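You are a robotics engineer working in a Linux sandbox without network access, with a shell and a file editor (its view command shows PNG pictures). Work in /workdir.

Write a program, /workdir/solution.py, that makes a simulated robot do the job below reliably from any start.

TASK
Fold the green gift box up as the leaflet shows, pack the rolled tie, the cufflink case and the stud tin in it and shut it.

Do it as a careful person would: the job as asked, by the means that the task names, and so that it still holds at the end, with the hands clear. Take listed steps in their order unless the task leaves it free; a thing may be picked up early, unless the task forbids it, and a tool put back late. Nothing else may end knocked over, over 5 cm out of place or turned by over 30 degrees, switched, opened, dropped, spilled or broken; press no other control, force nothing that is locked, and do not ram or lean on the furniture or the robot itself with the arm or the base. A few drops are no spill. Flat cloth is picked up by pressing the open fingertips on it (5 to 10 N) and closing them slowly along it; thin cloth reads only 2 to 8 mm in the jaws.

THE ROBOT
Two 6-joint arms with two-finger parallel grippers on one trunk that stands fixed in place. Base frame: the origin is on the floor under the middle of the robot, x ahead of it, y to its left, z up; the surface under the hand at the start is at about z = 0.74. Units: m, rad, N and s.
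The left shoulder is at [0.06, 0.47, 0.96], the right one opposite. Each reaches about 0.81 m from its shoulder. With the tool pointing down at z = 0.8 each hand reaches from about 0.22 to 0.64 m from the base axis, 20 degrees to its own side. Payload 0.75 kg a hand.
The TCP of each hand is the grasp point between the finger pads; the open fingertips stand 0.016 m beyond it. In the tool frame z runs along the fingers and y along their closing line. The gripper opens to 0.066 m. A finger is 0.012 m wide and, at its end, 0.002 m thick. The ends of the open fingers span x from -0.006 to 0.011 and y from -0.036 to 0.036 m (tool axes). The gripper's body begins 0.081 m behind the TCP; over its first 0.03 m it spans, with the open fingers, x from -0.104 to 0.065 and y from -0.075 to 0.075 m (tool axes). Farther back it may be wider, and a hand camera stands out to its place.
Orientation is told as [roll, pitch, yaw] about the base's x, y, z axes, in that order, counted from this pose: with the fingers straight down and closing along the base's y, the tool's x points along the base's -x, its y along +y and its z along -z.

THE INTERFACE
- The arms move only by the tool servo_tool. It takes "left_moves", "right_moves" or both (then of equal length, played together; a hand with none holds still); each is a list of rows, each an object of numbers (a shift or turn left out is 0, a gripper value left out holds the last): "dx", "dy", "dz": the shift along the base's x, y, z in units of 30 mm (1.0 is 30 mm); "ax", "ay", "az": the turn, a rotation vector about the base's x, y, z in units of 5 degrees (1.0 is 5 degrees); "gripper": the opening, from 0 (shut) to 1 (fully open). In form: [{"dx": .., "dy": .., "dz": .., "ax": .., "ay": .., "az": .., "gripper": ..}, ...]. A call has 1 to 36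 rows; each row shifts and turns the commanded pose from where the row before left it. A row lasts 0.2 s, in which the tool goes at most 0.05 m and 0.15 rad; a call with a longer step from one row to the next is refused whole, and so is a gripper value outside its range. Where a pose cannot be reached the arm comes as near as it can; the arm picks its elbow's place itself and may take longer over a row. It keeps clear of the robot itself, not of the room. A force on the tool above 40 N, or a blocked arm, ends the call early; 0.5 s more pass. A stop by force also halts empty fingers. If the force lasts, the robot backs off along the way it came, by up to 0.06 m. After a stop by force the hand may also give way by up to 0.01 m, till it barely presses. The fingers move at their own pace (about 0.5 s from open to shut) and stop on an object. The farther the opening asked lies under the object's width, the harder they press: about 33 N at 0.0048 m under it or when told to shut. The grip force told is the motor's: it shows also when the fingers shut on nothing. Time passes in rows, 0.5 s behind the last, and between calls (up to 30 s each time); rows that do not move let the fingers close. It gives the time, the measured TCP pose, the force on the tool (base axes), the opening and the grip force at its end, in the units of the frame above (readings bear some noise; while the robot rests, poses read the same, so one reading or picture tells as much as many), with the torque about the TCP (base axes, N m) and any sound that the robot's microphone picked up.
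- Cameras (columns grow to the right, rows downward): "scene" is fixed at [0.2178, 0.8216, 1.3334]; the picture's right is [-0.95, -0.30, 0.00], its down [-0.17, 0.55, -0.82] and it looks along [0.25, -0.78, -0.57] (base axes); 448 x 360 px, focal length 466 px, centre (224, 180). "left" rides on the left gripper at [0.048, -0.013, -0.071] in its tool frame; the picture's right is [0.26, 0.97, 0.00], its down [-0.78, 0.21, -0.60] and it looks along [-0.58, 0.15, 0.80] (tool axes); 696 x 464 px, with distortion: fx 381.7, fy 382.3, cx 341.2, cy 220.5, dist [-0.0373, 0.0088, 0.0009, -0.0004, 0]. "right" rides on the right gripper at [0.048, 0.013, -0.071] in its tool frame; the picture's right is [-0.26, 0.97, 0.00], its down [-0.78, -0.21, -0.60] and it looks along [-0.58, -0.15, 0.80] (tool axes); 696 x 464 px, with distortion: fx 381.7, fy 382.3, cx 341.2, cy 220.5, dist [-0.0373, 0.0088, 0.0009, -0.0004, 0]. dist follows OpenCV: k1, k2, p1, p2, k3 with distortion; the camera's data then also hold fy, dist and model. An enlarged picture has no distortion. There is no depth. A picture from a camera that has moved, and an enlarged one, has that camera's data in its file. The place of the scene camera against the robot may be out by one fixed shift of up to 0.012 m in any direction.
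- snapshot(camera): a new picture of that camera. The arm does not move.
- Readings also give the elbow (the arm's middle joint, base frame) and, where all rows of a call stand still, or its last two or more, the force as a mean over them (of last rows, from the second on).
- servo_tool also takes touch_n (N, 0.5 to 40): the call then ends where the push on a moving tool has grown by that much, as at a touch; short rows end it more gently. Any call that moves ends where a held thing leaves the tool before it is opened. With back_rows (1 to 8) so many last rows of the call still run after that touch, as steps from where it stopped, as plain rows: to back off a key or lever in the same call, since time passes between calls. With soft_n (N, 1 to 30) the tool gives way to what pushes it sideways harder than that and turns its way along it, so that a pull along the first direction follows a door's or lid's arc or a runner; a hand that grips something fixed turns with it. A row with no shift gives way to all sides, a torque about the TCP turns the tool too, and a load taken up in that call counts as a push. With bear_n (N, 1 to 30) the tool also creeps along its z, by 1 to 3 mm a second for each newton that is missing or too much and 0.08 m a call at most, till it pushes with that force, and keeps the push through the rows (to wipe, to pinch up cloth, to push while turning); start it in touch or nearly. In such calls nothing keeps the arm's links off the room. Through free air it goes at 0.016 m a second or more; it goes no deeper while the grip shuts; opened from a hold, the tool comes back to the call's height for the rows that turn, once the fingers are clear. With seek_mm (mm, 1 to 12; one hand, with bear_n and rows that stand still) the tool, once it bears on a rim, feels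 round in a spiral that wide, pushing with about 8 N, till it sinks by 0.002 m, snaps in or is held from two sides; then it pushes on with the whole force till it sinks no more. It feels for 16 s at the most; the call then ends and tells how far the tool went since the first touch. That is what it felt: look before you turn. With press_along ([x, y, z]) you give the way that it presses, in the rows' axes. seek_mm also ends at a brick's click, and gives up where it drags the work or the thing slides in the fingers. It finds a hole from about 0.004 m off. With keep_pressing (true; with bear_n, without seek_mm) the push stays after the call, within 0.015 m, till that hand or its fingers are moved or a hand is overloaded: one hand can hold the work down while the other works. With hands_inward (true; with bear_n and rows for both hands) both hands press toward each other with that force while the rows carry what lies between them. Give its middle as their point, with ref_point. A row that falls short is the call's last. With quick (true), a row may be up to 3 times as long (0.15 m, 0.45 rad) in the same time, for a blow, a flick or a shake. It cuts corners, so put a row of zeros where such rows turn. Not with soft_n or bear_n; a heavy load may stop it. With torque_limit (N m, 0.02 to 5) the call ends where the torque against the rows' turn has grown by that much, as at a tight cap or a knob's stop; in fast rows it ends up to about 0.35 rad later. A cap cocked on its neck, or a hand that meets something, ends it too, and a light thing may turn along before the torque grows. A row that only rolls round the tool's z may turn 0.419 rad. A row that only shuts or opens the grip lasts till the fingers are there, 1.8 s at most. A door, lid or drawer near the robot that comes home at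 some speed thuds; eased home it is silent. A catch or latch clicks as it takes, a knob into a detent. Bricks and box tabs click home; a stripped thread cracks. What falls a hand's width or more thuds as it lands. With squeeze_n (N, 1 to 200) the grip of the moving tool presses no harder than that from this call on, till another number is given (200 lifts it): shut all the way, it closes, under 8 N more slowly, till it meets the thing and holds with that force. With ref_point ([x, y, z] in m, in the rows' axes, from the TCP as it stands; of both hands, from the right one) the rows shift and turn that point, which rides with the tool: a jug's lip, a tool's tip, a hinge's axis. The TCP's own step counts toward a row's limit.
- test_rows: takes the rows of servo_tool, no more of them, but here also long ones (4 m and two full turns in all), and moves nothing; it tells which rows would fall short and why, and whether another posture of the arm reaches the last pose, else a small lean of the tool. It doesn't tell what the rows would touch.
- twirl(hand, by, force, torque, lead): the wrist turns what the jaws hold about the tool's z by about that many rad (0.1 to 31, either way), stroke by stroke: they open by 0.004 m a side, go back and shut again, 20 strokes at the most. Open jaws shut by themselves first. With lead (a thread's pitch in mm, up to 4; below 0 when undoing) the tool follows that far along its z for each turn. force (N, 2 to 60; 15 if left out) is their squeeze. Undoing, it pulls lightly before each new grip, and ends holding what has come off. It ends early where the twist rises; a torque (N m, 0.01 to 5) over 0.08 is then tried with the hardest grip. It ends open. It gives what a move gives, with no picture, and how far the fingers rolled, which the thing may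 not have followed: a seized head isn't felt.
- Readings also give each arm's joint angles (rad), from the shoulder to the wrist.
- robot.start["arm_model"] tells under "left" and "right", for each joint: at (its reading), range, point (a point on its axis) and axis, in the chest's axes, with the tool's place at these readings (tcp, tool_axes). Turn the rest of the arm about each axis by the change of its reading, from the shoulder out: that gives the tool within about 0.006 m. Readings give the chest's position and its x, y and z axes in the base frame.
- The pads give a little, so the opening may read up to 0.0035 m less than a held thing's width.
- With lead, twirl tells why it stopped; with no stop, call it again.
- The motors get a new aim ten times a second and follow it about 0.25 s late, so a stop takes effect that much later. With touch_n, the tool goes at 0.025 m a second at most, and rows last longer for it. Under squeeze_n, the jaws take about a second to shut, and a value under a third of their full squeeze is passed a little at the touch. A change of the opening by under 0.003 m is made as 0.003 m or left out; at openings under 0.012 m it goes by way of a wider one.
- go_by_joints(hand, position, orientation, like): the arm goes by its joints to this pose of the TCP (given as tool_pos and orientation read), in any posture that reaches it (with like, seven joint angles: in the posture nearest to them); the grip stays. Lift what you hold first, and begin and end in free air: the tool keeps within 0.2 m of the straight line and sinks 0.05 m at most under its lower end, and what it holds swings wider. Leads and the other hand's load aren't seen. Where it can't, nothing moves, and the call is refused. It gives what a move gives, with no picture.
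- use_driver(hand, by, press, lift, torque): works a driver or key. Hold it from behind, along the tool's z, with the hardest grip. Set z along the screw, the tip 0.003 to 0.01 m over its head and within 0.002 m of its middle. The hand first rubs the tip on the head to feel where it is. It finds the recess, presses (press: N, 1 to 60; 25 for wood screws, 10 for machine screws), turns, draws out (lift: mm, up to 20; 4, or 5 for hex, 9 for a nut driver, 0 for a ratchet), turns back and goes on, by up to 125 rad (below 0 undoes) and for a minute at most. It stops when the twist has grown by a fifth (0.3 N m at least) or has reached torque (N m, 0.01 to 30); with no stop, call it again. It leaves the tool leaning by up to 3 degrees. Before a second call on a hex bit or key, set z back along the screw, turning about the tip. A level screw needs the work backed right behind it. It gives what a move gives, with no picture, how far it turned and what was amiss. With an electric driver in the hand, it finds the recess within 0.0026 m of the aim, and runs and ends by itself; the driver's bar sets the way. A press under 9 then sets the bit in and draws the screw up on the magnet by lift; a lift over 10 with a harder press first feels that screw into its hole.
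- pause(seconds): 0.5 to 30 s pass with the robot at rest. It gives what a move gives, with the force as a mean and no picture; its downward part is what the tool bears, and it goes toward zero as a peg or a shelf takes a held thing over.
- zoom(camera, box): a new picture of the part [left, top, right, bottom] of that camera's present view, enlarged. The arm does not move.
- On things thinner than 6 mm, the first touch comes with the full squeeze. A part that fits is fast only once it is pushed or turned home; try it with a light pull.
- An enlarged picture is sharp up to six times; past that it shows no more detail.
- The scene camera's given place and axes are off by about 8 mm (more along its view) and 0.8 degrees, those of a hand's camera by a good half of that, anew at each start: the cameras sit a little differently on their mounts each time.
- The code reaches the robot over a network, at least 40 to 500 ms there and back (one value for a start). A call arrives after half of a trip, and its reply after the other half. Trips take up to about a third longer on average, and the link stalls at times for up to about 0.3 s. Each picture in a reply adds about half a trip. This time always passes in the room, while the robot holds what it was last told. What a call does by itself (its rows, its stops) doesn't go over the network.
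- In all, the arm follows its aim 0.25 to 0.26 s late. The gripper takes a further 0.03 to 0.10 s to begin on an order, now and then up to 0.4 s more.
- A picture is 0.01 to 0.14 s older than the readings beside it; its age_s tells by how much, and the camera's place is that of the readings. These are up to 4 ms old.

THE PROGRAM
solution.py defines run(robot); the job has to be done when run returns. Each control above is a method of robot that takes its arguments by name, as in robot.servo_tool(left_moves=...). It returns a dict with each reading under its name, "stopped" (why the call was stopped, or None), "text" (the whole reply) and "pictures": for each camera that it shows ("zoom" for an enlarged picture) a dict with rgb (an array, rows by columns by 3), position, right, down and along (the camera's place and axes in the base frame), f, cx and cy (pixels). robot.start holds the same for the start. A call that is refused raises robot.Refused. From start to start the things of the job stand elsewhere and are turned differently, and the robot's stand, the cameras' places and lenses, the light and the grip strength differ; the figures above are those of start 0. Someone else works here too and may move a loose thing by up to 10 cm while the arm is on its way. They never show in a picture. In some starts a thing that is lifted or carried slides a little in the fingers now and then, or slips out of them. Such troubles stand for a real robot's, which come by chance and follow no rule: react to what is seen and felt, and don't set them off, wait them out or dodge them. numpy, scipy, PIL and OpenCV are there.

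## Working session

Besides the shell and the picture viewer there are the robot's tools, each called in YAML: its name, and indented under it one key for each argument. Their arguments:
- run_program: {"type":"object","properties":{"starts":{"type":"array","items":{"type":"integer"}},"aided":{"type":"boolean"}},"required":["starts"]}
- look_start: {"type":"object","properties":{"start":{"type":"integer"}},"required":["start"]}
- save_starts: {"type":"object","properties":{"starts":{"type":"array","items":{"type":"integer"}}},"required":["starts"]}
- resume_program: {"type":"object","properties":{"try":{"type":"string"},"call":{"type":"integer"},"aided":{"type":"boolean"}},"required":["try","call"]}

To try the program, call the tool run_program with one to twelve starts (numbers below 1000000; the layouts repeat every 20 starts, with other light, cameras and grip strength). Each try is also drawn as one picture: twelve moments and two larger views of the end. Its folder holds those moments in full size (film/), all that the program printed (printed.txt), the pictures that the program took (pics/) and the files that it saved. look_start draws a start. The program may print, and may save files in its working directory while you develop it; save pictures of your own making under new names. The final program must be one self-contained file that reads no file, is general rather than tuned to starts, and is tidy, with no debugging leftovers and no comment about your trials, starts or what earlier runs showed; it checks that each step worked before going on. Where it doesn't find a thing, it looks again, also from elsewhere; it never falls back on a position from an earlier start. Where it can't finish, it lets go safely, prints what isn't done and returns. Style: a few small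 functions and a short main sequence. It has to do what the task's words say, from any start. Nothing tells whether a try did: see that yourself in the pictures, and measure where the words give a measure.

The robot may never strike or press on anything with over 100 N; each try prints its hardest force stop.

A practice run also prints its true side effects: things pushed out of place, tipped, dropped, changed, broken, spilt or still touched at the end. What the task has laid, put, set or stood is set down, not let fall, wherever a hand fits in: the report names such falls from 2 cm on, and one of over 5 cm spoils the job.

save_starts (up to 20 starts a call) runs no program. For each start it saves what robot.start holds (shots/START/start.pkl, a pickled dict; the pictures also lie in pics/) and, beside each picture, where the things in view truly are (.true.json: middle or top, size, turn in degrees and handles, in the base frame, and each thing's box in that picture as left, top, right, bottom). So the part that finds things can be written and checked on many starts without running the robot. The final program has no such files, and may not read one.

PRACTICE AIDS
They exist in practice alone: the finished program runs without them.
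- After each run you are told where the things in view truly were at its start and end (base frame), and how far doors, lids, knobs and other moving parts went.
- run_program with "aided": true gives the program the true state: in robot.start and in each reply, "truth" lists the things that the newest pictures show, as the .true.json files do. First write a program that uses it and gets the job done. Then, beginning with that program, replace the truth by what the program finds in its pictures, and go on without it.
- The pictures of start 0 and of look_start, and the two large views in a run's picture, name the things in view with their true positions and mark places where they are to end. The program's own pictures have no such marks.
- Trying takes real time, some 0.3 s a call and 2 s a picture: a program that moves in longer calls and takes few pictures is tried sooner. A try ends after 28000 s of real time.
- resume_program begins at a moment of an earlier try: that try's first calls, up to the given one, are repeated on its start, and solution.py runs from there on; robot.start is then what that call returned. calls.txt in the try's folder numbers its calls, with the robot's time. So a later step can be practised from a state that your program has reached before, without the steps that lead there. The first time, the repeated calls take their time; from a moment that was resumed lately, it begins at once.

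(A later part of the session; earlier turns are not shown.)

```bash
cd /workdir; cat dev/src/c_card.py dev/src/d_sight.py dev/src/e_things.py
```

```text
# ---------------------------------------------------------------- the card

def mirrored(half):
    return half + [(-u, v) for u, v in half[::-1]]


def blank_panels():
    """name: (parent, a point of the crease, the way from the crease to the free edge, convex outline)"""
    panels = {
        'floor': (None, (0, -81.5), (0, 1), mirrored([(91.5, -81.5), (91.5, 81.5)])),
        'front': ('floor', (0, -81.5), (0, -1), mirrored([(91.5, -129.7), (91.5, -81.5)])),
        'top': ('front', (0, -129.7), (0, -1), mirrored([(88.5, -136.5), (88.5, -129.7)])),
        'inner': ('top', (0, -136.5), (0, -1), mirrored([(85.6, -183.2), (88.5, -136.5)])),
        'back': ('floor', (0, 81.5), (0, 1), mirrored([(91.5, 81.5), (91.5, 129.5)])),
        'lid': ('back', (0, 129.5), (0, 1), mirrored([(87.5, 129.5), (87.5, 282.8)])),
        'flap': ('lid', (0, 282.8), (0, 1), mirrored([(82, 282.8), (70.3, 322.2)]))}
    for s, n in ((-1, '-'), (1, '+')):
        for name, parent, point, way, outline in (
                ('side', 'floor', (91.5, 0), (1, 0), [(91.5, -80), (139.5, -80), (139.5, 78.3), (91.5, 78.3)]),
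                ('front ear', 'side' + n, (0, -78.3), (0, -1),
                 [(94.7, -78.3), (94.7, -138.8), (127.4, -138.8), (137.5, -119), (137.5, -78.3)]),
                ('back ear', 'side' + n, (0, 78.3), (0, 1),
                 [(94.7, 78.3), (94.7, 133), (127.5, 133), (137.5, 113), (137.5, 78.3)]),
                ('wing', 'lid', (86.9, 0), (1, 0),
                 [(86.9, 135), (98.6, 139.1), (110, 150), (119.3, 164.4), (126.8, 179.5), (126.8, 260.6), (86.9, 276)]),
                ('tab', 'inner', (0, -183.2), (0, -1), [(32, -183.2), (34, -186.1), (65, -186.1), (67, -183.2)])):
            panels[name + n] = (parent, (s * point[0], point[1]), (s * way[0], way[1]), [(s * u, v) for u, v in outline])
    return panels


PANELS = blank_panels()
NAMES = list(PANELS)


def offspring(name):
    """A panel and all that hang on it."""
    return [name] + [each for child in NAMES if PANELS[child][0] == name for each in offspring(child)]


def panel_frames(angles):
    """The turns and shifts that take each panel from its flat place to where the crease angles put it."""
    frames = {None: (np.eye(3), np.zeros(3))}
    for (name, (parent, point, way, _)), angle in zip(PANELS.items(), angles):
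        R, hinge = about(np.array([way[1], -way[0], 0]), angle), np.array([*point, THICK / 2])
        frames[name] = frames[parent][0] @ R, frames[parent][0] @ (hinge - R @ hinge) + frames[parent][1]
    return [np.array([frames[name][k] for name in NAMES]) for k in (0, 1)]


def placed(frames, panel, points):
    return np.einsum('nij,nj->ni', frames[0][panel], points) + frames[1][panel]


def slab(name):
    """A panel as the planes that bound it, and which of them are printed green rather than cut."""
    corners = np.array(PANELS[name][3], float)
    ends = np.roll(corners, -1, 0)
    normals = (ends - corners) @ np.array([[0, -1], [1, 0]])
    normals *= (np.sign(((corners - corners.mean(0)) * normals).sum(1)) / np.linalg.norm(normals, axis=1))[:, None]
    creased = [(np.abs((corners - point) @ way) < 2) & (np.abs((ends - point) @ way) < 2)
               for other, (parent, point, way, _) in PANELS.items() if name in (other, parent) and 'tab' not in other]
    return (np.vstack([np.c_[normals, 0 * normals[:, 0]], UP, -UP]), np.r_[(normals * corners).sum(1), THICK, 0],
            np.r_[np.any(creased + [np.zeros(len(corners), bool)], 0), True, True])


def rim_samples(spacing=5.0):
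    """Points along both rims and the middle of every panel's edges: (panel, point, way along the edge)."""
    rows = []
    for i, name in enumerate(NAMES):
        corners = np.array(PANELS[name][3], float)
        for a, b in zip(corners, np.roll(corners, -1, 0)):
            n = int(np.linalg.norm(b - a) / spacing)
            rows += [[i, *(a + (b - a) * (k + 0.5) / n), z, *unit(b - a), 0] for k in range(n) for z in (0, THICK / 2, THICK)]
    rows = np.array(rows)
    return rows[:, 0].astype(int), rows[:, 1:4], rows[:, 4:]


def face_samples(spacing=20):
    """Points spread over the panels: (panel, point)."""
    grid = np.array([(u, v, THICK / 2) for u in range(-130, 131, spacing) for v in range(-175, 320, spacing)])
    panel, spot = np.nonzero([(grid @ normals.T < offsets).all(1) for normals, offsets, _ in SLABS])
    return panel, grid[spot]


SLABS = [slab(name) for name in NAMES]
RIM_PANEL, RIM_POINT, RIM_ALONG = rim_samples()
FACE_PANEL, FACE_POINT = face_samples()


def cast(frames, origin, rays):
    """How far each ray goes till it meets the card, and whether the card is green there."""
    depth, green = np.full(len(rays), np.inf), np.zeros(len(rays), bool)
    for R, t, (normals, offsets, printed) in zip(*frames, SLABS):
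        rate = normals @ R.T @ rays.T + 1e-12
        at = (offsets + 0.1 - normals @ R.T @ (origin - t))[:, None] / rate
        entering = np.where(rate < 0, at, -np.inf)
        near = entering.max(0)
        hit = np.flatnonzero((near < np.where(rate > 0, at, np.inf).min(0)) & (near > 0) & (near < depth))
        depth[hit], green[hit] = near[hit], printed[entering[:, hit].argmax(0)]
    return depth, green
# ---------------------------------------------------------------- seeing the box

class Photo:
    """An undistorted, white-balanced picture, with the joint angles that it was taken at."""

    def __init__(self, picture, arm=None):
        self.arm, self.q = arm, arm and arm.q
        self.K = np.array([[picture['f'], 0, picture['cx'] - 0.5],
                           [0, picture.get('fy', picture['f']), picture['cy'] - 0.5], [0, 0, 1]])
        rgb = cv2.undistort(np.asarray(picture['rgb']), self.K, np.array(picture.get('dist', np.zeros(5)), float))
        rgb = cv2.GaussianBlur(rgb.astype(np.float32), (0, 0), 0.8)
        low = rgb.min(2)
        pale = (low > 0.7 * np.percentile(low, 98)) & (low > 0.6 * rgb.max(2))
        self.rgb = rgb / np.median(rgb[pale] if pale.sum() > 500 else rgb.reshape(-1, 3), 0)
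        self.red, self.green = self.rgb[..., 0], self.rgb[..., 1] - self.rgb[..., 0]
        self.card = np.where(self.green > 0.2 * self.red + 0.025, 1, np.where(self.red > 0.4, -1, 0)).astype(np.float32)
        axes = np.array([picture['right'], picture['down'], picture['along']]).T
        self.given = Rotation.from_matrix(axes).as_matrix(), 1000 * np.array(picture['position'])

    def pixels(self, camera, points):
        seen = (points - camera[1]) @ camera[0]
        return (seen / np.maximum(seen[..., 2:], 1.0) @ self.K.T)[..., :2]

    def rays(self, camera, pixels):
        return np.c_[pixels, np.ones(len(pixels))] @ np.linalg.inv(self.K).T @ camera[0].T

    @staticmethod
    def sample(image, pixels):
        return cv2.remap(image, np.clip(pixels, -9, 9999).astype(np.float32), None, cv2.INTER_LINEAR)


def expected_edges(photo, camera, frames, ids):
    """Those of the rim samples where green should end (a step), or where a cut edge should show as a tan line
    on green (a ridge): their ids, pixels, normals away from the green, and whether they are ridges."""
    points = placed(frames, RIM_PANEL[ids], RIM_POINT[ids])
    px, depth = photo.pixels(camera, points), (points - camera[1]) @ camera[0][:, 2]
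    keep = (depth > 30) & (px > 5).all(1) & (px < np.array(photo.red.shape[::-1]) - 6).all(1)
    keep[keep] = cast(frames, camera[1], photo.rays(camera, px[keep]))[0] > depth[keep] - 1
    ids, px, depth = ids[keep], px[keep], depth[keep]
    along = photo.pixels(camera, placed(frames, RIM_PANEL[ids], RIM_POINT[ids] + RIM_ALONG[ids])) - px
    normal = along[:, ::-1] * [1, -1] / (np.linalg.norm(along, axis=1)[:, None] + 1e-9)
    across = np.multiply.outer([-4.5, -0.4, 0.4, 4.5], normal * (photo.K[0, 0] / depth)[:, None])
    a, b, c, d = cast(frames, camera[1], photo.rays(camera, (px + across).reshape(-1, 2)))[1].reshape(4, -1)
    middle = RIM_POINT[ids, 2] == THICK / 2
    side = np.where(middle, a & d & ~b & ~c, (a & b & ~c & ~d).astype(int) - (d & c & ~b & ~a))
    keep = side != 0
    return ids[keep], px[keep], (normal * side[:, None])[keep], middle[keep]


def edge_strength(photo, px, normal, ridge, reach):
    """How clearly each expected edge shows, pixel by pixel from -reach to reach along its normal, and whether
    something dark hides the place."""
    line = px[:, None] + normal[:, None] * np.arange(-reach - 4.0, reach + 5)[:, None]
    green, red = photo.sample(photo.green, line), photo.sample(photo.red, line)
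    k = np.arange(4, 2 * reach + 5)
    step = (green[:, k - 1] + green[:, k - 2] - green[:, k + 1] - green[:, k + 2]) / 2
    step *= (green[:, k - 3] > 0.2 * red[:, k - 3] + 0.025) & (green[:, k + 3] < 0.06) & (red[:, k + 3] > 0.3)
    tint = green / (red + 0.15)
    line = 0.6 * ((tint[:, k - 3] + tint[:, k + 3]) / 2 - tint[:, k]) * (np.minimum(tint[:, k - 4], tint[:, k + 4]) > 0.15)
    hidden = ((red < 0.3) & (tint < 0.15))[:, [reach, reach + 8]].any(1)
    return np.where(ridge[:, None], line, step), hidden


def find_edges(photo, camera, frames, reach):
    """The expected edges that show within reach: (ids, where they show, normals), and the share that shows."""
    ids, px, normal, ridge = expected_edges(photo, camera, frames, np.arange(len(RIM_PANEL)))
    if not len(ids):
        return ids, px, normal, 0
    strength, hidden = edge_strength(photo, px, normal, ridge, reach + 1)
    before, here, after = strength[:, :-2], strength[:, 1:-1], strength[:, 2:]
    peak = (here >= before) & (here > after) & (here > CLEAR_EDGE)
    shift = np.arange(-reach, reach + 1) + 0.5 * (before - after) / np.minimum(before - 2 * here + after, -1e-9)
    shift = shift[np.arange(len(ids)), np.where(peak, np.abs(shift), np.inf).argmin(1)]
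    found = peak.any(1)
    return ids[found], (px + normal * shift[:, None])[found], normal[found], found.sum() / (np.sum(found | ~hidden) + 10)


CLEAR_EDGE = 0.06
ARM_DOUBT = np.tile([0.03] * 6 + [0.009] * 2 + [3.0] * 3 + [0.007] * 3 + [4.0, 4.0, 8.0], 2)
ARMS, POSE, ANGLES = slice(0, 34), slice(34, 37), slice(37, None)
WOBBLE = np.array([0.001] * 3 + [0.3] * 3)


class Sight:
    """What the pictures tell: for each arm its errors and those of its camera's mount, then the
    place of the box (x, y, yaw) and the angles of its creases."""

    def __init__(self, arms):
        self.arms = arms
        self.state = np.zeros(ANGLES.start + len(NAMES))
        self.doubt = np.diag(ARM_DOUBT ** 2)
        self.fixed = {'floor', 'tab-', 'tab+'}

    def __getitem__(self, name):
        return self.state[ANGLES][NAMES.index(name)]

    def __setitem__(self, name, angle):
        self.state[ANGLES][NAMES.index(name)] = angle

    @property
    def axes(self):
        return about(UP, self.state[POSE][2])

    def at(self, u, v, z):
        return np.array([*self.state[POSE][:2], TABLE]) + self.axes @ [u, v, z]

    def share_of(self, arm):
        return np.arange(ARMS.stop).reshape(2, -1)[self.arms.index(arm)]

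    def rim(self):
        """Points along all the card's edges, in the box's frame."""
        return placed(panel_frames(self.state[ANGLES]), RIM_PANEL, RIM_POINT)

    def camera(self, photo, state=None, wobble=np.zeros(6)):
        """Where a picture's camera truly was."""
        if photo.arm is None:
            return photo.given
        errors = (self.state if state is None else state)[self.share_of(photo.arm)]
        (R0, p0), (R1, p1) = photo.arm.chain(photo.q)[:2], photo.arm.chain(photo.q, errors[:11])[:2]
        R, p = R1 @ R0.T @ photo.given[0], p1 + R1 @ R0.T @ (photo.given[1] - p0)
        return R @ turn(errors[11:14] + wobble[:3]), p + R @ (errors[14:] + wobble[3:])

    def view(self, photo, state, wobble=np.zeros(6)):
        """The camera and the panels in the box's frame."""
        (R, p), (x, y, yaw) = self.camera(photo, state, wobble), state[POSE]
        back = about(UP, -yaw)
        return (back @ R, back @ (p - [x, y, TABLE])), panel_frames(state[ANGLES])

    def locate(self, photos, spans):
        """Tries places of the box round the present one, for the one that lies best on the green."""
        points = placed(panel_frames(self.state[ANGLES]), FACE_PANEL, FACE_POINT)
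        grid = [here + np.arange(-span, span + 1, step) for here, span, step in zip(self.state[POSE], spans, (10, 10, 4))]
        places = np.array([(x, y, TABLE) for x in grid[0] for y in grid[1]])
        scores = np.zeros((len(grid[2]), len(places)))
        for photo in photos:
            camera, card = self.camera(photo), cv2.GaussianBlur(photo.card, (0, 0), 3)
            for score, yaw in zip(scores, grid[2]):
                score += photo.sample(card, photo.pixels(camera, places[:, None] + points @ about(UP, yaw).T)).sum(1)
        i, j = np.unravel_index(scores.argmax(), scores.shape)
        self.state[POSE] = *places[j, :2], grid[2][i]

    def search(self, photos, name):
        """Tries angles of a crease, for the one at which the edges beyond it show best."""
        angles, scores = np.r_[self[name], np.arange(-51 if 'ear' in name else 0, 125, 3)], []
        ids = np.flatnonzero(np.isin(RIM_PANEL, [NAMES.index(each) for each in offspring(name)]))
        for self[name] in angles:
            scores.append(self.evidence(photos, ids) - 3 * bool(scores))
        self[name] = angles[np.argmax(scores)]

    def evidence(self, photos, ids=np.arange(len(RIM_PANEL))):
        """The count of the expected edges that show, less those that are missing."""
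        total = 0
        for photo in photos:
            _, px, normal, ridge = expected_edges(photo, *self.view(photo, self.state), ids)
            if len(px):
                strength, hidden = edge_strength(photo, px, normal, ridge, 2)
                total += np.sum(np.clip(strength.max(1) / CLEAR_EDGE - 1, -0.8, 1) * ~hidden)
        return total

    def misses(self, photo, state, wobble, edges):
        ids, px, normal, _ = edges
        camera, frames = self.view(photo, state, wobble)
        return ((photo.pixels(camera, placed(frames, RIM_PANEL[ids], RIM_POINT[ids])) - px) * normal).sum(1)

    def fit(self, photos, reaches, calibrate=False):
        """Moves the state till the card's edges lie on those in the pictures; gives the share of them that show."""
        n, bent = len(self.state), [abs(self[name]) > 1.5 for name in NAMES]
        loose = [0 if calibrate or name in self.fixed else 8 if b else 1 for name, b in zip(NAMES, bent)]
        scale = np.r_[ARM_DOUBT * calibrate, 100, 100, 30, loose, np.tile(WOBBLE, len(photos))]
        start, moved = np.r_[self.state, np.zeros(6 * len(photos))], np.zeros(len(scale))
        prior = np.eye(len(scale))
        prior[ARMS, ARMS] = np.linalg.inv(self.doubt / np.outer(ARM_DOUBT, ARM_DOUBT))
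        for reach in reaches:
            prior[n:, n:] = np.eye(len(scale) - n) / max(1, reach / 3) ** 2
            H, slope, shares = prior.copy(), prior @ moved, []
            for i, photo in enumerate(photos):
                now, own = start + moved * scale, slice(n + 6 * i, n + 6 * i + 6)
                edges = find_edges(photo, *self.view(photo, now[:n], now[own]), reach)
                shares.append(edges[3])
                miss, J = self.misses(photo, now[:n], now[own], edges), np.zeros((len(edges[0]), len(scale)))
                for k in np.r_[self.share_of(photo.arm), ARMS.stop:n, own]:
                    if scale[k]:
                        nudged = now + 1e-3 * scale * (np.arange(len(scale)) == k)
                        J[:, k] = (self.misses(photo, nudged[:n], nudged[own], edges) - miss) / 1e-3
                weight = 0.25 / (max(reach / 4, 0.6) ** 2 + miss ** 2)
                H, slope = H + J.T @ (J * weight[:, None]), slope + J.T @ (weight * miss)
            moved -= np.linalg.solve(H, slope)
        self.state = (start + moved * scale)[:n]
        if calibrate:
            self.doubt = np.linalg.inv(H)[ARMS, ARMS] * np.outer(ARM_DOUBT, ARM_DOUBT)
            for arm in self.arms:
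                arm.errors = self.state[self.share_of(arm)][:11]
        return shares
# ---------------------------------------------------------------- seeing the things

def ring(radius):
    return [(radius * cos(a), radius * sin(a)) for a in range(0, 360, 20)]


Thing = namedtuple('Thing', 'name outline width height colour berth closing')
TIE = Thing('rolled tie', ring(25), 50, 34, lambda r, g, b: (r > 1.12 * g + 0.04) & (b > 0.85 * g), (-42, 15), Y)
CASE = Thing('cufflink case', mirrored([(29, -22), (31, -20), (31, 20), (29, 22)]), 44, 26,
             lambda r, g, b: (b > 1.08 * np.maximum(r, g) + 0.005) & (r < 0.5), (42, 18), Y)
TIN = Thing('stud tin', ring(23), 46, 22, lambda r, g, b: (b < 0.78 * g) & (r > g) & (r > 0.3), (-2, -34), X)
THINGS = TIE, CASE, TIN


def overlap(a, b):
    common = cv2.intersectConvexConvex(a, b)[0]
    return common / (cv2.contourArea(a) + cv2.contourArea(b) - common)


def find_thing(thing, photo, camera):
    """The patch of the thing's colour that has its shape best: (how well, the middle of its foot, its yaw)."""
    mask = thing.colour(*np.moveaxis(photo.rgb, 2, 0)).astype(np.uint8)
    mask = cv2.morphologyEx(cv2.morphologyEx(mask, cv2.MORPH_OPEN, np.ones((3, 3))), cv2.MORPH_CLOSE, np.ones((9, 9)))
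    body = np.array([(x, y, z) for x, y in thing.outline for z in (0, thing.height)])
    best = 0, None, None
    for patch in cv2.findContours(mask, cv2.RETR_EXTERNAL, cv2.CHAIN_APPROX_SIMPLE)[0]:
        seen = cv2.convexHull(patch).astype(np.float32)
        if cv2.contourArea(seen) < 300:
            continue
        for yaw in range(0, 180 if thing is CASE else 1, 3):
            foot = ground_under(photo, camera, seen, thing.height / 2)
            if not (190 < foot[0] < 760 and abs(foot[1]) < 560):
                break
            silhouette = lambda: cv2.convexHull(photo.pixels(camera, foot + body @ about(UP, yaw).T).astype(np.float32))
            foot = 2 * foot - ground_under(photo, camera, silhouette(), thing.height / 2)
            best = max(best, (overlap(seen, silhouette()), foot, yaw), key=lambda found: found[0])
    return best


def ground_under(photo, camera, polygon, height):
    """The spot of the table under the point, at that height, which shows in the middle of a polygon."""
    m = cv2.moments(polygon)
    ray = photo.rays(camera, [[m['m10'] / m['m00'], m['m01'] / m['m00']]])[0]
    return camera[1] + ray * (TABLE + height - camera[1][2]) / min(ray[2], -1e-3) - UP * height
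```

```bash
cd /workdir; cat dev/src/f_job.py dev/src/g_things.py dev/src/h_creases.py
```

```text
# ---------------------------------------------------------------- moving about and looking

CAMERA = np.array([48, -13, -71])
SIGHTLINE = unit([-0.385, 0.1, 0.95])
CALIBRATION_VIEWS = [(240, 300, 1080, -10), (300, 60, 1080, 40), (440, 70, 1040, -110),
                     (420, 230, 1100, -140), (370, 300, 1000, -90), (270, 170, 1130, -60)]


class Job(Rig):
    def __init__(self, robot):
        super().__init__(robot)
        self.box = Sight(self.arms)
        self.places = {}
        self.outcomes = ()

    def other(self, arm):
        return self.left if arm is self.right else self.right

    def in_base(self, waypoint):
        return self.box.axes @ waypoint[0], self.box.at(*waypoint[1]), waypoint[2]

    def work(self, arm, *path, push=np.zeros(3), **options):
        """As follow, with the waypoints and the push in the box's frame."""
        self.follow(arm, [self.in_base(waypoint) for waypoint in path], push=self.box.axes @ push, **options)

    def land(self, arm, waypoint, force, most=33, finger=0, **options):
        """Feels for the surface and bears on it with a force, or with less where the arm would read more than most;
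        gives the waypoint at which it touches, and the push."""
        R, p, grip = waypoint
        self.work(arm, (R, p - UP * 2, grip), pace=2, push=-UP * 2, finger=finger, **options)
        touching = R, np.r_[p[:2], arm.pose()[1][2] - TABLE], grip
        self.work(arm, touching, push=-UP * force * 0.6, finger=finger)
        push = -UP * np.clip(force * 0.6 + most - arm.force, force * 0.4, force)
        self.work(arm, touching, push=push, finger=finger)
        return touching, push

    def headroom(self):
        return TABLE + max(130, 60 + self.box.rim()[:, 2].max())

    def rise(self, arm):
        """Takes any push off, then lifts the hand clear of the box."""
        R, p = arm.pose()
        if arm.load.any():
            self.play(arm, np.linspace(arm.goal + arm.load, arm.q, 6)[1:], [arm.grip] * 5)
        if p[2] < self.headroom() - 15:
            heights = min(p[2] + 45, self.headroom()), self.headroom()
            self.follow(arm, [(R, arm.near(R, np.r_[p[:2], z]), arm.grip) for z in heights], pace=14)

    def reach(self, arm, R, p, grip):
        """Comes to a pose from above."""
        self.rise(arm)
        self.swing(arm, R, np.r_[p[:2], max(self.headroom(), p[2])], grip)
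        self.follow(arm, [(R, p, grip)], pace=15)

    def approach(self, arm, waypoint):
        self.reach(arm, *self.in_base(waypoint))

    def stand_aside(self, arm):
        self.rise(arm)
        self.swing(arm, DOWN, np.array([300, 400 * arm.sign, 1020]), arm.grip)

    def aim(self, arm, place, spin, target=None):
        """Takes the hand's camera to a place, with the hand upright or turned so as to have a target in free view."""
        mirror = np.array([1, arm.sign, 1])
        R = about(UP, spin) @ DOWN
        if target is not None:
            now, wanted = R @ (SIGHTLINE * mirror), unit(target - place)
            R = turn(unit(np.cross(now, wanted)) * np.arccos(now @ wanted)) @ R
        self.rise(arm)
        self.swing(arm, R, place - R @ (CAMERA * mirror), OPEN)

    def photo(self, arm):
        self.clasp(arm, arm.grip, rows=1)
        return Photo(self.robot.snapshot(camera=arm.side)['pictures'][arm.side], arm)

    def watch(self):
        """Takes both hands away, one to either end of the box, and a picture from each."""
        x, y, _ = self.box.at(0, 0, 0)
        for arm in sorted(self.arms, key=lambda arm: arm.load.any()):
            self.rise(arm)
        ahead, aside, spin = (-10, 400, 85) if 'front' in self.box.fixed else (50, 260, 70)
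        self.aim(self.left, np.array([np.clip(x, 320, 380) + ahead, np.clip(y + aside, 260, 400), 1130]), -100)
        self.aim(self.right, np.array([np.clip(x, 320, 400) - 88, np.clip(y, -80, 55) - 165, 1130]), spin)
        return [self.photo(arm) for arm in self.arms]

    def expect(self, *outcomes):
        """Notes the crease angles that the coming step is likely to leave."""
        self.outcomes = outcomes

    def interpret(self, photos, spans):
        """Fits the box to the pictures, as the last step may have left it and as it was before; gives the best fit."""
        box, before, guesses = self.box, self.box.state, []
        for outcome in *self.outcomes, {}:
            box.state = before.copy()
            for name, angle in outcome.items():
                box[name] = angle
            box.locate(photos, spans)
            box.fit(photos, (16, 10, 6))
            for name in [name for name in NAMES if any(name in outcome for outcome in self.outcomes)] * 2:
                box.search(photos, name)
            share = np.mean(box.fit(photos, (8, 5, 3, 3)))
            guesses.append((box.evidence(photos), share, box.state))
        box.state = before
        return max(guesses, key=lambda guess: guess[0])

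    def look(self):
        """Measures where the box is and how its creases stand, searching farther round where it does not show well."""
        for _ in range(2):
            photos, guesses = self.watch(), []
            for spans in (0, 0, 0), (120, 120, 24), (260, 260, 60):
                guesses.append(self.interpret(photos, spans))
                if guesses[-1][1] > 0.72:
                    break
            _, share, self.box.state = max(guesses, key=lambda guess: guess[0])
            if share > 0.5:
                self.outcomes = ()
                return share
        raise Trouble('the box was lost from sight')

    def calibrate(self):
        """Measures the errors of the arms and of their cameras on the flat blank, seen from many sides."""
        box, pictures = self.box, self.robot.start['pictures']
        photos = [Photo(pictures[arm.side], arm) for arm in self.arms]
        box.state[POSE] = 400, 100, 0
        box.locate(photos + [Photo(pictures['scene'])], (200, 260, 60))
        for _ in range(3):
            for arm in self.arms:
                self.stand_aside(self.other(arm))
                shift = (box.at(0, 50, 0)[1] - 50) / 2
                for x, y, z, spin in CALIBRATION_VIEWS:
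                    self.aim(arm, np.array([x, y * arm.sign + shift, z]), spin * arm.sign, box.at(0, 50 + 50 * arm.sign, 0))
                    photos.append(self.photo(arm))
            before = box.state, box.doubt
            if min(box.fit(photos, (50, 40, 25, 15, 8, 4, 3, 3), calibrate=True)[-12:]) > 0.5:
                return photos
            (box.state, box.doubt), photos = before, []
            box.locate(self.watch(), (200, 260, 60))
        raise Trouble('the flat box was not found')

    def back_off(self):
        """After a move that went wrong: lets go of the card and lifts the hands."""
        for arm in self.arms:
            if arm.width > 1.5:
                self.clasp(arm, min(OPEN, arm.width + 16))
        for arm in self.arms:
            self.rise(arm)

    def persist(self, what, done, attempt, tries=5):
        """Repeats an attempt, which ends with a look, till the pictures show it done."""
        for _ in range(tries):
            if done():
                return
            try:
                attempt()
            except (Trouble, self.robot.Refused) as trouble:
                print(f'{what}: {trouble}')
                self.back_off()
                self.look()
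        if not done():
            raise Trouble(f'could not {what}')
# ---------------------------------------------------------------- handling the things

SURVEY = [(330, -250), (540, -240), (330, -30), (540, -20), (400, 200)]
PARKING = [np.array([x, -290, TABLE]) for x in range(290, 551, 10)]


def note_things(job, photos, least=0.68):
    """Notes where the things show in the pictures; gives those that do."""
    seen = []
    for thing in THINGS:
        fit, foot, yaw = max((find_thing(thing, photo, job.box.camera(photo)) for photo in photos), key=lambda found: found[0])
        if fit > least:
            job.places[thing.name] = foot, yaw
            seen.append(thing)
    return seen


def stretch(job, point):
    return np.hypot(*(point - job.right.points[1])[:2])


def peer(job, x, y):
    """A picture of a spot of the table from close above."""
    arm, target = job.right, np.array([x, y, TABLE])
    way = -arm.inward(target)
    back = max(90, stretch(job, target) - 500)
    job.aim(arm, target - way * back + UP * 280, bearing(X, way), target)
    return job.photo(arm)


def spot(job, thing):
    """Where a thing is, seen from close above: first where it last was, then all over the table."""
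    job.stand_aside(job.left)
    last = [job.places[thing.name][0][:2]] if thing.name in job.places else []
    for target in last + SURVEY:
        for _ in range(3):
            if thing not in note_things(job, [peer(job, *target)]):
                break
            aimed, target = target, job.places[thing.name][0][:2]
            if np.linalg.norm(target - aimed) < 35:
                return job.places[thing.name]
    raise Trouble(f'the {thing.name} was not found')


def room(job, thing, point):
    """How far a point is from the other things and from the box's walls."""
    rim = job.box.rim()
    walls = rim[rim[:, 2] > 30] - job.box.axes.T @ (point - job.box.at(0, 0, 0))
    return min([np.hypot(*(point - job.places[other.name][0])[:2]) - np.hypot(*other.outline[0])
                for other in THINGS if other is not thing and other.name in job.places] + [np.hypot(*walls.T[:2]).min(initial=999)])


def grasps(job, thing, leaning):
    """The hand's axes for taking a thing, the most upright and least crowded first."""
    arm, (foot, yaw) = job.right, job.places[thing.name]
    inward, found = arm.inward(foot), []
    turns = [(yaw + 90 + askew + flip, askew) for askew in (0, -12, 12, -24, 24) for flip in (0, 180)]
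    for heading, askew in turns if thing is CASE else [(heading, 0) for heading in range(0, 360, 15)]:
        closing = about(UP, heading) @ X
        behind = np.cross(UP, closing)
        crowded = max(0, 22 - min(room(job, thing, foot + closing * 40 * side) for side in (-1, 1)))
        for lean, tilt in [(lean, tilt) for lean in (0, 15, 25, 35) for tilt in (0, 10)] if leaning else [(0, 0)]:
            R = about(behind, -tilt * np.sign(closing @ inward)) @ hand(closing, behind, lean)
            found.append((abs(askew) / 20 + lean / 25 + tilt / 4 + crowded / 3 - behind @ inward / 4, R, behind @ inward))
    for _, R, facing in sorted(found, key=lambda grasp: grasp[0]):
        if facing > -0.3 and arm.reaches(*tips(R, foot + UP * 8, 0)[:2]):
            yield R


def move_thing(job, thing, goal, closing, leaning, height):
    """Picks a thing up, carries it low, at height for the last part, and sets it down, the jaws closing along a line."""
    arm, foot = job.right, job.places[thing.name][0]
    R = next(grasps(job, thing, leaning), None)
    if R is None:
        raise Trouble(f'the {thing.name} is out of reach')
    there, here = arm.inward(goal), arm.inward(foot)
    spin = bearing(R[:, 0], here) + bearing(here, there) + (bearing(there, closing) + 180) % 180 - 90
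    hold = lambda point, z, share=0, grip=0: tips(about(UP, spin * share) @ R, point + UP * (z + 7), grip)
    nearer = foot + here * 15 * leaning
    job.reach(arm, R, hold(foot, 0)[1] - R[:, 2] * 50, OPEN)
    job.follow(arm, [hold(foot, 0, grip=OPEN)], pace=6)
    if arm.pose()[1][2] > hold(foot, 9)[1][2]:
        raise Trouble(f'the fingers met something above the {thing.name}')
    job.clasp(arm, 0, squeeze_n=12)
    if abs(arm.width - thing.width) > 9:
        raise Trouble(f'the jaws missed the {thing.name}')
    before = goal + (foot - goal) * (min(1, 200 / np.linalg.norm(foot - goal)) if height > 45 else 0.5)
    try:
        job.follow(arm, [hold(foot, 12), hold(nearer, 42), hold(before, 42, 0.5), hold(before, height, 0.7), hold(goal, height, 1)], pace=12)
    except Trouble:
        if arm.width > 15:
            job.follow(arm, [hold(nearer, height), hold(foot, 0)])
        raise
    job.follow(arm, [hold(goal, 0, 1)], pace=6, push=-UP * 2)
    job.clasp(arm, min(OPEN, thing.width + 12))
    job.places[thing.name] = goal, 0
    job.rise(arm)


def is_parked(job, thing):
    return job.places[thing.name][0][1] < -260 and stretch(job, job.places[thing.name][0]) < 560


def park(job, thing):
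    """Sets a thing down out of the folding's way, where the upright hand can fetch it."""
    spot(job, thing)
    goal = max(PARKING, key=lambda place: min(room(job, thing, place), 62) + place[0] / 100)
    move_thing(job, thing, goal, Y, True, 42)
    spot(job, thing)


def clear_the_table(job):
    for thing in THINGS:
        if thing.name not in job.places:
            spot(job, thing)
    for thing in sorted(THINGS, key=lambda thing: -stretch(job, job.places[thing.name][0])):
        job.persist(f'set the {thing.name} aside', lambda: is_parked(job, thing), lambda: park(job, thing))
# ---------------------------------------------------------------- placing the box and bending its creases

def pin(job, arm, u, v, z=6, lean=25, closing=X, force=23):
    """Holds the box down with the shut fingertips, the hand leaning to its own side."""
    R = hand(closing * arm.sign, Y * arm.sign, lean)
    job.approach(arm, tips(R, (u, v, z + 8), 0))
    job.land(arm, tips(R, (u, v, z), 0), force, squeeze_n=10)
    job.ease(arm)


def offset(job, place, u, v):
    """How far a point of the box has to go, in the box's frame, for the box to lie at place."""
    return job.box.axes.T @ ([*place[:2], TABLE] + about(UP, place[2]) @ (u, v, 0) - job.box.at(u, v, 0))


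def drags(job, place):
    """Ways to draw the blank nearer to a place, the most useful first; drawn by an end, it swivels like a trailer."""
    box, ends, options = job.box, np.array([230, -130]), []
    across, along, _ = np.array([offset(job, place, 0, v) for v in ends]).T
    for v in [230, 20 if max(box['back ear-'], box['back ear+']) > 20 else 55] + [-130] * int(box['front'] < 5):
        swivel = 0.7 * (v - 65) / ((v - 65) ** 2 + 167 ** 2)
        gain = 1 + swivel * (ends - v)
        shift = np.array([gain @ across / (gain @ gain), along.mean(), 0])
        options.append((np.linalg.norm(across - gain * shift[0]), v, shift, turn(-UP * swivel * shift[0])))
    for _, v, shift, trailing in sorted(options, key=lambda option: option[0]):
        spot = np.array([np.clip(290 - box.at(0, v, 0)[0], 0, 75), v, 4.5])
        for lean in 15, 28:
            for arm in sorted(job.arms, key=lambda arm: -arm.sign * box.at(*spot + shift / 2)[1]):
                R = hand(X * arm.sign, Y * arm.sign, lean)
                path = tips(R, spot, OPEN), tips(trailing @ R, spot + 1.06 * shift - 4.5 * unit(shift), OPEN)
                if all(arm.reaches(*job.in_base(waypoint)[:2]) for waypoint in path):
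                    yield arm, path, spot, shift, trailing


def drag(job, place):
    """Presses the open fingertips on the blank and draws it along."""
    for arm, (start, end), spot, shift, trailing in drags(job, place):
        job.approach(arm, (start[0], start[1] + UP * 8, OPEN))
        touching, push = job.land(arm, start, 18, most=24)
        job.work(arm, touching, (end[0], end[1] + touching[1] - start[1], OPEN), push=push - unit(shift) * push[2] * 2 / 3)
        job.box.state[POSE] = *job.box.at(*spot + shift - trailing @ spot)[:2], bearing(X, job.box.axes @ trailing @ X)
        return job.look()
    raise Trouble('the box is out of reach')


def slide(job, place):
    """Takes the box by its finished front wall and slides it to place."""
    arm, B = job.right, about(UP, place[2])
    job.approach(arm, tips(hand(Y), (0, -77.5, 34), 30))
    job.clasp(arm, 0, squeeze_n=10)
    job.follow(arm, [tips(B @ hand(Y), [*place[:2], TABLE] + B @ (0, -77.5, 34), 0)], pace=10)
    job.clasp(arm, 30, squeeze_n=30)
    job.box.state[POSE] = place
    job.look()


def bring(job, place, slack=1):
    """Brings the box to the place (x, y, yaw) where the hands have room for the next step."""
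    def there():
        u, v, _ = offset(job, place, 0, 0)
        return abs(u) < 6 * slack and abs(v) < 12 * slack and abs(place[2] - job.box.state[POSE][2]) < 3 * slack
    job.persist('bring the box into place', there, lambda: (slide if 'front' in job.box.fixed else drag)(job, place), tries=9)


Crease = namedtuple('Crease', 'name worker place width along pin_at pin_lean swept_to rests_at least')
SIDES = [Crease('side+', 'left', (330, 55, 0), 48, 57, (-10, -60), 32, 165, 82, 74),
         Crease('side-', 'right', (389, 50, 6), 48, -57, (20, 58), 32, 165, 82, 74)]
LID_PARTS = [Crease('wing+', 'left', (364, -80, 4), 39.9, 245, (-10, 150), 36, 172, 95, 89),
             Crease('wing-', 'left', (378, -80, -3), 39.9, 247, (20, 146), 36, 172, 95, 89),
             Crease('flap', 'left', (378, -80, -3), 39.4, 0, (0, 142), 38, 105, 56, 48)]
LEVERS = {'side-': ((-101, -35), 1, 5, 33), 'wing+': ((96, 195), -1, 10, 33),
          'wing-': ((-96, 195), 1, 15, 33), 'flap': ((-20, 292), -1, 32, 36)}


def crease_frame(job, crease):
    """The working arm, a point of the crease, the way out from it, the closing line, and which finger is outermost."""
    arm, (_, point, way, _) = getattr(job, crease.worker), PANELS[crease.name]
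    out, closing = np.array([*way, 0]), -X * arm.sign if way[0] else Y
    return arm, np.array([*point, 0]) + np.abs([way[1], way[0], 0]) * crease.along, out, closing, out @ closing


def nick(job, crease):
    """Starts a flat panel: one fingertip presses the card behind the crease, the other pinches the edge and rolls up."""
    arm, hinge, out, closing, outer = crease_frame(job, crease)
    bear = -UP * 15 - out * 8.25

    def pose(roll, span, beyond, grip, lift=0):
        inner_tip = hinge + out * (crease.width + beyond - span) + UP * (max(3, -span * sin(roll)) + lift)
        return *tips(hand(closing, out, -roll), inner_tip, span, -outer)[:2], grip

    job.expect({crease.name: 4})
    job.approach(arm, pose(-5, OPEN, 6, OPEN, lift=8))
    job.work(arm, pose(-5, OPEN, 6, OPEN), pace=3, push=-UP * 8, finger=outer)
    job.work(arm, pose(-5, OPEN, -4, OPEN), pace=2, push=-UP * 8 - out * 8, finger=outer)
    arm.grip = 0
    job.work(arm, pose(0, 64, -8, 0), pace=1.2, push=bear, finger=-outer, squeeze_n=5)
    span = arm.width
    job.work(arm, pose(0, span, -9, 0), pace=30, push=bear, finger=-outer, squeeze_n=14)
    job.work(arm, pose(21, span, -13, 0), pace=3, push=bear, finger=-outer)
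    job.work(arm, pose(4, span, -13, 0), pace=6, push=-UP * 8, finger=-outer, squeeze_n=5)
    job.work(arm, pose(4, span, -13, OPEN), pace=40)
    job.work(arm, pose(4, span, -13, OPEN, lift=30), pace=10)
    job.look()


def lever(job, crease):
    """Starts a flat panel: one hand holds it down beside its crease, the other tilts the box up by a side wall."""
    (holder, hinge, out, _, _), (pin_at, side, lean, most) = crease_frame(job, crease), LEVERS[crease.name]
    arm, axis, root = job.other(holder), np.cross(UP, out), np.array([side * 91.5, 48, 0])

    def tilted(angle, opening=0):
        wall = about(axis, angle if 'front' in job.box.fixed else 0.6 * angle)
        point = hinge + about(axis, angle) @ (root - hinge) + wall @ UP * 28
        return tips(wall @ hand(X * arm.sign, Y * arm.sign, lean), point, opening)

    job.expect({crease.name: 11})
    job.approach(arm, tilted(0, 40))
    pin(job, holder, *pin_at)
    job.clasp(arm, 0, squeeze_n=20)
    job.work(arm, *[tilted(angle) for angle in np.linspace(0, most, 5)[1:]], pace=7, push=UP * 3)
    job.work(arm, tilted(most - 11), tilted(most - 22), pace=10)
    job.rise(holder)
    job.work(arm, tilted(0), tilted(0, 30))
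    job.look()


def sweep(job, crease):
    """While the other hand holds the box, one finger's pad takes the panel's edge up and over, past its spring-back."""
    arm, hinge, out, closing, outer = crease_frame(job, crease)
    width, rest, force = crease.width, job.box[crease.name] if job.box[crease.name] >= 30 else 8, 9 if crease.width > 45 else 11
    pad = lambda beyond, z: tips(hand(closing, out, 3), hinge + out * beyond + UP * z, OPEN, outer)
    edge, low = width * cos(rest), max(0, width * sin(rest) - 12)
    job.expect({crease.name: crease.rests_at, **{ear: -30 for ear in offspring(crease.name)[1:]}})
    job.approach(arm, pad(edge + 10, low + 8))
    pin(job, job.other(arm), *crease.pin_at, lean=crease.pin_lean)
    job.work(arm, pad(edge + 8, low), pace=3)
    job.work(arm, pad(edge, low), pace=3, push=-out * force, finger=outer)
    for a in [a for a in (20, 30, 40, 50, 60, 75, 90, 105, 120, 135, 150) if rest + 5 < a < crease.swept_to - 5] + [crease.swept_to]:
        if a <= 90:
            spot = width * cos(a) + 1.5 * sin(a), width * sin(a) - np.interp(a, [45, 90], [width * sin(rest) - low, 9])
            push = UP * np.interp(a, [30, 60], [3, 0]) - out * force * np.interp(a, [45, 75], [1, 0.6])
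        else:
            spot = (width - 9) * cos(a) + 1.5 * sin(a), (width - 9) * sin(a) + 1.5 - 1.5 * cos(a)
            push = (UP * cos(a) - out * sin(a)) * force * np.interp(a, [130, 150], [0.6, 1.4])
        job.work(arm, pad(*spot), pace=4, push=push, finger=outer)
    job.work(arm, pad(width * cos(min(a, 135)) + 3, width * 0.8), pad(-0.3 * width, width + 8), pad(10, width + 15), pace=7)
    job.look()


def bend(job, crease):
    def attempt():
        if job.box[crease.name] < 30:
            bring(job, crease.place, slack=1.25)
            (lever if crease.name in LEVERS else nick)(job, crease)
        bring(job, crease.place, slack=1.25)
        sweep(job, crease)
    job.persist(f'bend the {crease.name} panel', lambda: job.box[crease.name] > crease.least, attempt, tries=7)
```

```bash
cd /workdir; cat dev/src/i_walls.py dev/src/j_lid.py dev/src/z_main.py
```

```text
# ---------------------------------------------------------------- the ears and the front wall

MIDWAY = 345, 5, 0


def turn_ear(job, name):
    """Straddles an ear loosely and turns the wrist round its crease, while the other hand holds the box."""
    side, end = 1 if '+' in name else -1, 1 if 'back' in name else -1
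    bring(job, MIDWAY if side > 0 else (384, 35, 3), slack=2)
    arm, start = job.left if end > 0 else job.right, max(job.box[name], 0)

    def astride(angle, opening=5, outward=0, z=31):
        along = np.array([-side * sin(angle), end * cos(angle), 0])
        return tips(hand(np.cross(along, UP) * side), along * 36 + (side * (91.5 + outward), end * 78.3, z), opening)

    job.expect({PANELS[name][0]: job.box[PANELS[name][0]], name: 78})
    job.approach(arm, astride(start, 62, 14) if start < 20 else astride(start, 44, 7))
    pin(job, job.other(arm), 0, -160 if end > 0 else 180)
    job.work(arm, astride(start), pace=6)
    job.work(arm, *[astride(angle) for angle in np.linspace(start, 158, 12)[1:]], pace=12)
    job.work(arm, astride(140, 10), astride(110, 14), astride(80, 24), astride(80, 24, z=65), pace=12)
    job.look()


def fold_ears(job):
    for name in 'back ear-', 'front ear-', 'back ear+', 'front ear+':
        job.persist(f'turn the {name} in', lambda: job.box[name] > 62, lambda: turn_ear(job, name))


def frontward(angle):
    """The direction of a panel of the front that has been turned up by an angle."""
    return UP * sin(angle) - Y * cos(angle)


FRONT_CREASE = np.array([0, -81.5, 1.5])


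def lift_front(job):
    """Sweeps the whole front strip up by its edge, which breaks in the front wall's crease."""
    bring(job, MIDWAY, slack=2)
    arm = job.right
    pad = lambda v, z, lean=3: tips(hand(Y, -Y, lean), (0, v, z), OPEN, -1)
    edge = lambda a, below=0, lean=3: pad(-81.5 - 101.7 * cos(a) - 1.5 * sin(a), 101.7 * sin(a) - below, lean)
    job.expect({'front': 41, 'top': 5})
    job.approach(arm, pad(-190, 8))
    pin(job, job.left, 0, 60, lean=35)
    for top in (19, 45):
        (R, p, _), push = job.land(arm, pad(-190, 0), 10, most=19, finger=-1)
        job.work(arm, (R, p + Y * 6.8, OPEN), pace=2, push=Y * 12 + push, finger=-1)
        job.work(arm, *[edge(a) for a in np.linspace(0, top, 5)[1:]], pace=4, push=Y * 12 + UP * 2, finger=-1)
        if top < 45:
            job.work(arm, pad(-192, 22), pad(-191, 8))
    job.work(arm, edge(60, 3, 7), edge(75, 7, 11), edge(95, 10, 15), pace=5, push=Y * 3, finger=-1)
    job.work(arm, edge(60, 8, 25), pad(-175, 75, 32), pace=9)
    job.look()


def break_top(job):
    """Straddles the inner wall and turns it against the front wall, which breaks in the wall top's crease."""
    arm, front, slope = job.right, job.box['front'] + 5, job.box['front'] + job.box['top'] + 8

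    def astride(front, slope, opening=5, back=0):
        return tips(hand(Y, -Y, 90 - slope), FRONT_CREASE + 48.2 * frontward(front) + (4 + back) * frontward(slope), opening)

    job.expect({'front': 22, 'top': 40, 'inner': 1})
    job.approach(arm, astride(front, slope, 60, 60))
    pin(job, job.left, 0, 60, lean=35)
    job.work(arm, astride(front, slope, 50), astride(front, slope), pace=7)
    for angles in (22, 88), (12, 110):
        job.work(arm, astride(*angles), pace=6, push=-UP * 6)
    job.work(arm, astride(22, 74), astride(24, 69, 30), astride(24, 69, 40, 60))
    job.look()


def on_inner_wall(front, top, inner, front_torque=0, top_torque=0):
    """The waypoint at which the leading finger bears on the inner wall, and its push for these torques (N m)."""
    first = FRONT_CREASE + 48.2 * frontward(front)
    second = first + 6.8 * frontward(front + top)
    point = second + 33 * frontward(front + top + inner) + 1.5 * frontward(front + top + inner - 90)
    levers = [np.cross(point - hinge, X)[1:] / 1000 for hinge in (FRONT_CREASE, first if top < 95 else second)]
    opening = np.clip(point[1] + 90, 12, 60) if top + inner > 100 else 56
    return tips(hand(Y), point, opening, 1), np.r_[0, np.linalg.solve(levers, [front_torque, top_torque])]


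LOCKED = {'front': 89.5, 'top': 80, 'inner': 99, 'front ear-': 90, 'front ear+': 90}
RAISING = [(50, 45, 2, 0.1, 0.05), (68, 49, 3, 0.17, 0.08), (82, 53, 4, 0.2, 0.1)]
CATCHING = [(83, 66, 6, 0.2, 0.18), (85, 81, 8, 0.2, 0.27)]
TUCKING = [(87, 92, 12, 0.2, 0.3), (90, 97, 22, 0.2, 0.42), (90, 97, 35, 0.2, 0.38), (90, 95, 50, 0.2, 0.33), (90, 95, 68, 0.2, 0.28)]


def lock_front(job):
    """Rolls the wall top and the inner wall over the ears, squeezes them home and presses the tabs into their slots."""
    arm, box, clicks = job.right, job.box, job.clicks
    job.expect({**LOCKED, 'side-': 88, 'side+': 88}, {'front': 45, 'top': 55, 'inner': 20})
    if box['front'] < 80:
        (R, p, opening), _ = on_inner_wall(box['front'], box['top'], box['inner'])
        job.approach(arm, (R, p - Y * 16, opening))
        pin(job, job.left, 0, 60, lean=35)
        for station in RAISING + CATCHING + RAISING[-1:] + CATCHING + TUCKING:
            waypoint, push = on_inner_wall(*station)
            job.work(arm, waypoint, pace=4, push=push)
        job.clasp(arm, 0, squeeze_n=8)
        job.work(arm, tips(hand(Y), (0, -77, 13), 0), pace=4)
    else:
        job.approach(arm, tips(hand(Y), (0, -77, 13), 40))
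    for force in 14, 18, 30, 12, 8, 5, 3:
        job.work(arm, tips(hand(Y), (0, -78, 12), 0), squeeze_n=force)
        job.clasp(arm, 0)
    job.work(arm, tips(hand(Y), (0, -78, 8), 0), pace=2, push=-UP * 15)
    job.clasp(arm, 30, squeeze_n=30)
    for u in 0, -48, 48:
        if job.clicks < clicks + 2:
            job.approach(arm, tips(hand(Y), (u, -77.5, 58), 0))
            job.land(arm, tips(hand(Y), (u, -77, 52), 0), 23, squeeze_n=10)
    job.look()
    if box['front'] > 80 and job.clicks > clicks:
        for name, angle in LOCKED.items():
            box[name] = angle
        box.fixed |= set(LOCKED)


def fold_front(job):
    box = job.box
    job.persist('raise the front wall', lambda: box['front'] + box['top'] > 30, lambda: lift_front(job))
    job.persist('bend the wall top', lambda: box['top'] > 34, lambda: break_top(job))
    job.persist('lock the inner wall', lambda: 'front' in box.fixed, lambda: lock_front(job), tries=3)
# ---------------------------------------------------------------- the back wall, the packing and the lid

LAST_PLACE = 338, -25, 0
BACK_CREASE = np.array([0, 81.5, 1.5])
PUSHER = hand(-X, Y, 35)


def backward(angle):
    """The direction of the back wall or of the lid when it has been turned up by an angle."""
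    return UP * sin(angle) + Y * cos(angle)


def press_ear(job, name):
    """Ploughs a back ear flat against its side wall, so that it rests square and out of the back wall's way."""
    arm, side = job.left, 1 if '+' in name else -1
    bring(job, LAST_PLACE if side > 0 else LID_PARTS[-1].place, slack=1.5)
    jaws = lambda inside, v, opening, z=30: tips(hand(-X, Y, 18), (side * (91.5 - inside + opening / 2), v, z), opening)
    job.expect({name: 95})
    pin(job, job.right, 0, -15, z=3, lean=22, closing=-Y, force=15)
    job.approach(arm, jaws(30, 116, 50))
    job.work(arm, jaws(30, 95, 50), jaws(24, 46, 40), pace=6)
    job.work(arm, jaws(12, 44, 14), pace=6)
    job.clasp(arm, 0, squeeze_n=15)
    job.work(arm, jaws(28, 50, 40), jaws(28, 75, 40, 85), pace=10, squeeze_n=30)
    job.look()


def hoist(job):
    """Pinches a wing and lifts the lid by it, which breaks in the back wall's crease."""
    bring(job, LAST_PLACE, slack=1.5)
    arm = job.left
    wing = lambda angle, opening, back=0: tips(
        about(X, angle) @ hand(X, Y, 35), BACK_CREASE + about(X, angle) @ ((84, 106.5, 22.5) + backward(55) * back), opening)
    job.expect({'back': 14, 'lid': 0})
    pin(job, job.right, 0, 5, z=3, lean=22, closing=-Y, force=20)
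    job.approach(arm, wing(0, 30, 30))
    job.work(arm, wing(0, 30))
    job.clasp(arm, 0, squeeze_n=20)
    for angle, force in (25, 4.3), (55, 3):
        job.work(arm, wing(angle, 0), pace=6, push=backward(angle + 90) * force)
    job.work(arm, wing(25, 0))
    job.clasp(arm, 30)
    job.work(arm, wing(25, 30, 50))
    job.look()


def under_lid(back, lid, lap, gap=0):
    """The waypoint at which the lid's far edge rests on the slanted fingers, lap mm up from their tips."""
    edge = BACK_CREASE + 48 * backward(back) + 153.3 * backward(back + lid)
    return tips(PUSHER, edge - lap * backward(55) + (7 + 0.36 * lap + gap) * backward(-35), 0)


def on_lid(back, lid, distance):
    """The waypoint at which the fingertips touch the lid's outer face, at a distance from its crease."""
    slope = back + lid
    point = BACK_CREASE + 48 * backward(back) + distance * backward(slope)
    return tips(PUSHER, point + (1.5 + 5.5 * abs(cos(slope - 55))) * backward(slope - 90), 0)


def lift_lid(job):
    """Slips the left fingers under the lid's far edge and pushes it nearly upright."""
    arm, back, lid = job.left, job.box['back'], job.box['lid']
    R, p, _ = under_lid(back, lid, 28)
    job.approach(arm, (R, p + Y * 60, 0))
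    job.work(arm, (R, p + Y * 10, 0))
    job.work(arm, under_lid(back, lid, 28, -1), pace=3, push=-Y * 2, squeeze_n=10)
    for a, b, lap in np.linspace((back, lid, 28), (80, 8, 16), 6)[1:]:
        job.work(arm, under_lid(a, b, lap), pace=6, push=backward(a + b + 90) * 2)


def stand_back_wall(job):
    job.expect({'back': 31, 'lid': 3})
    pin(job, job.right, 0, 5, z=3, lean=22, closing=-Y, force=20)
    lift_lid(job)
    job.work(job.left, under_lid(60, 8, 16), under_lid(35, 5, 10, 25), pace=10)
    job.look()


def raise_back_wall(job):
    box = job.box
    for name in 'back ear-', 'back ear+':
        job.persist(f'square the {name}', lambda: box[name] > 85, lambda: press_ear(job, name))
    job.persist('start the back wall', lambda: box['back'] > 9, lambda: hoist(job))
    job.persist('raise the back wall', lambda: box['back'] > 24, lambda: stand_back_wall(job))


def is_packed(job, thing):
    """Whether a thing stands in the box, clear of the wings' and the flap's way down the walls."""
    foot, yaw = job.places[thing.name]
    u, v, _ = job.box.axes.T @ (foot - job.box.at(0, 0, 0) + [about(UP, yaw) @ (*corner, 0) for corner in thing.outline]).T
    return abs(u).max() < 85 and -67 < v.min() and v.max() < 84


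def put_in(job, thing):
    spot(job, thing)
    move_thing(job, thing, job.box.at(*thing.berth, THICK), job.box.axes @ thing.closing, False, 66)
    job.look()
    spot(job, thing)


def pack(job):
    bring(job, LAST_PLACE, slack=1.5)
    for thing in THINGS * 2:
        job.persist(f'pack the {thing.name}', lambda: is_packed(job, thing), lambda: put_in(job, thing))


def close_lid(job):
    """The left hand brings the lid over while the right holds the front wall, then steers the flap in behind it."""
    bring(job, LAST_PLACE, slack=2.2)
    left, right = job.arms
    tucker = lambda v, z: tips(hand(Y, -Y, 30), (0, v, z), 0)
    job.expect({'back': 88, 'lid': 92, 'flap': 87}, {'back': 55, 'lid': 45})
    pin(job, right, 0, -78.5, z=51, lean=35, closing=-Y, force=15)
    lift_lid(job)
    for station in (90, 10, 135), (90, 25, 118), (90, 42, 105):
        job.work(left, on_lid(*station), pace=6)
    job.work(right, tucker(-85, 60), tucker(-115, 66), pace=6)
    for station in (90, 55, 100), (89, 71, 100):
        job.work(left, on_lid(*station), pace=6)
    for point in (-95, 65), (-82, 58), (-68, 55):
        job.work(right, tucker(*point), pace=3)
    job.work(left, on_lid(87, 82, 100), pace=3, push=-UP * 3)
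    job.work(right, tucker(-95, 60), tucker(-120, 110), pace=6)
    job.work(left, on_lid(88, 92, 100), pace=3, push=-UP * 2)
    job.work(left, on_lid(88, 80, 100), pace=3)
    job.work(left, on_lid(88, 50, 100), pace=5)
    job.look()


def shut(job):
    box = job.box
    job.persist('shut the lid', lambda: box['back'] + box['lid'] > 176, lambda: close_lid(job), tries=3)
# ---------------------------------------------------------------- the job

def run(robot):
    job = Job(robot)
    try:
        note_things(job, job.calibrate(), least=0.6)
        clear_the_table(job)
        job.look()
        for crease in SIDES:
            bend(job, crease)
        fold_ears(job)
        fold_front(job)
        for crease in LID_PARTS:
            bend(job, crease)
        raise_back_wall(job)
        pack(job)
        shut(job)
    except (Trouble, robot.Refused) as trouble:
        print(f'The job is not finished: {trouble}')
        with suppress(Trouble, robot.Refused):
            job.back_off()
```

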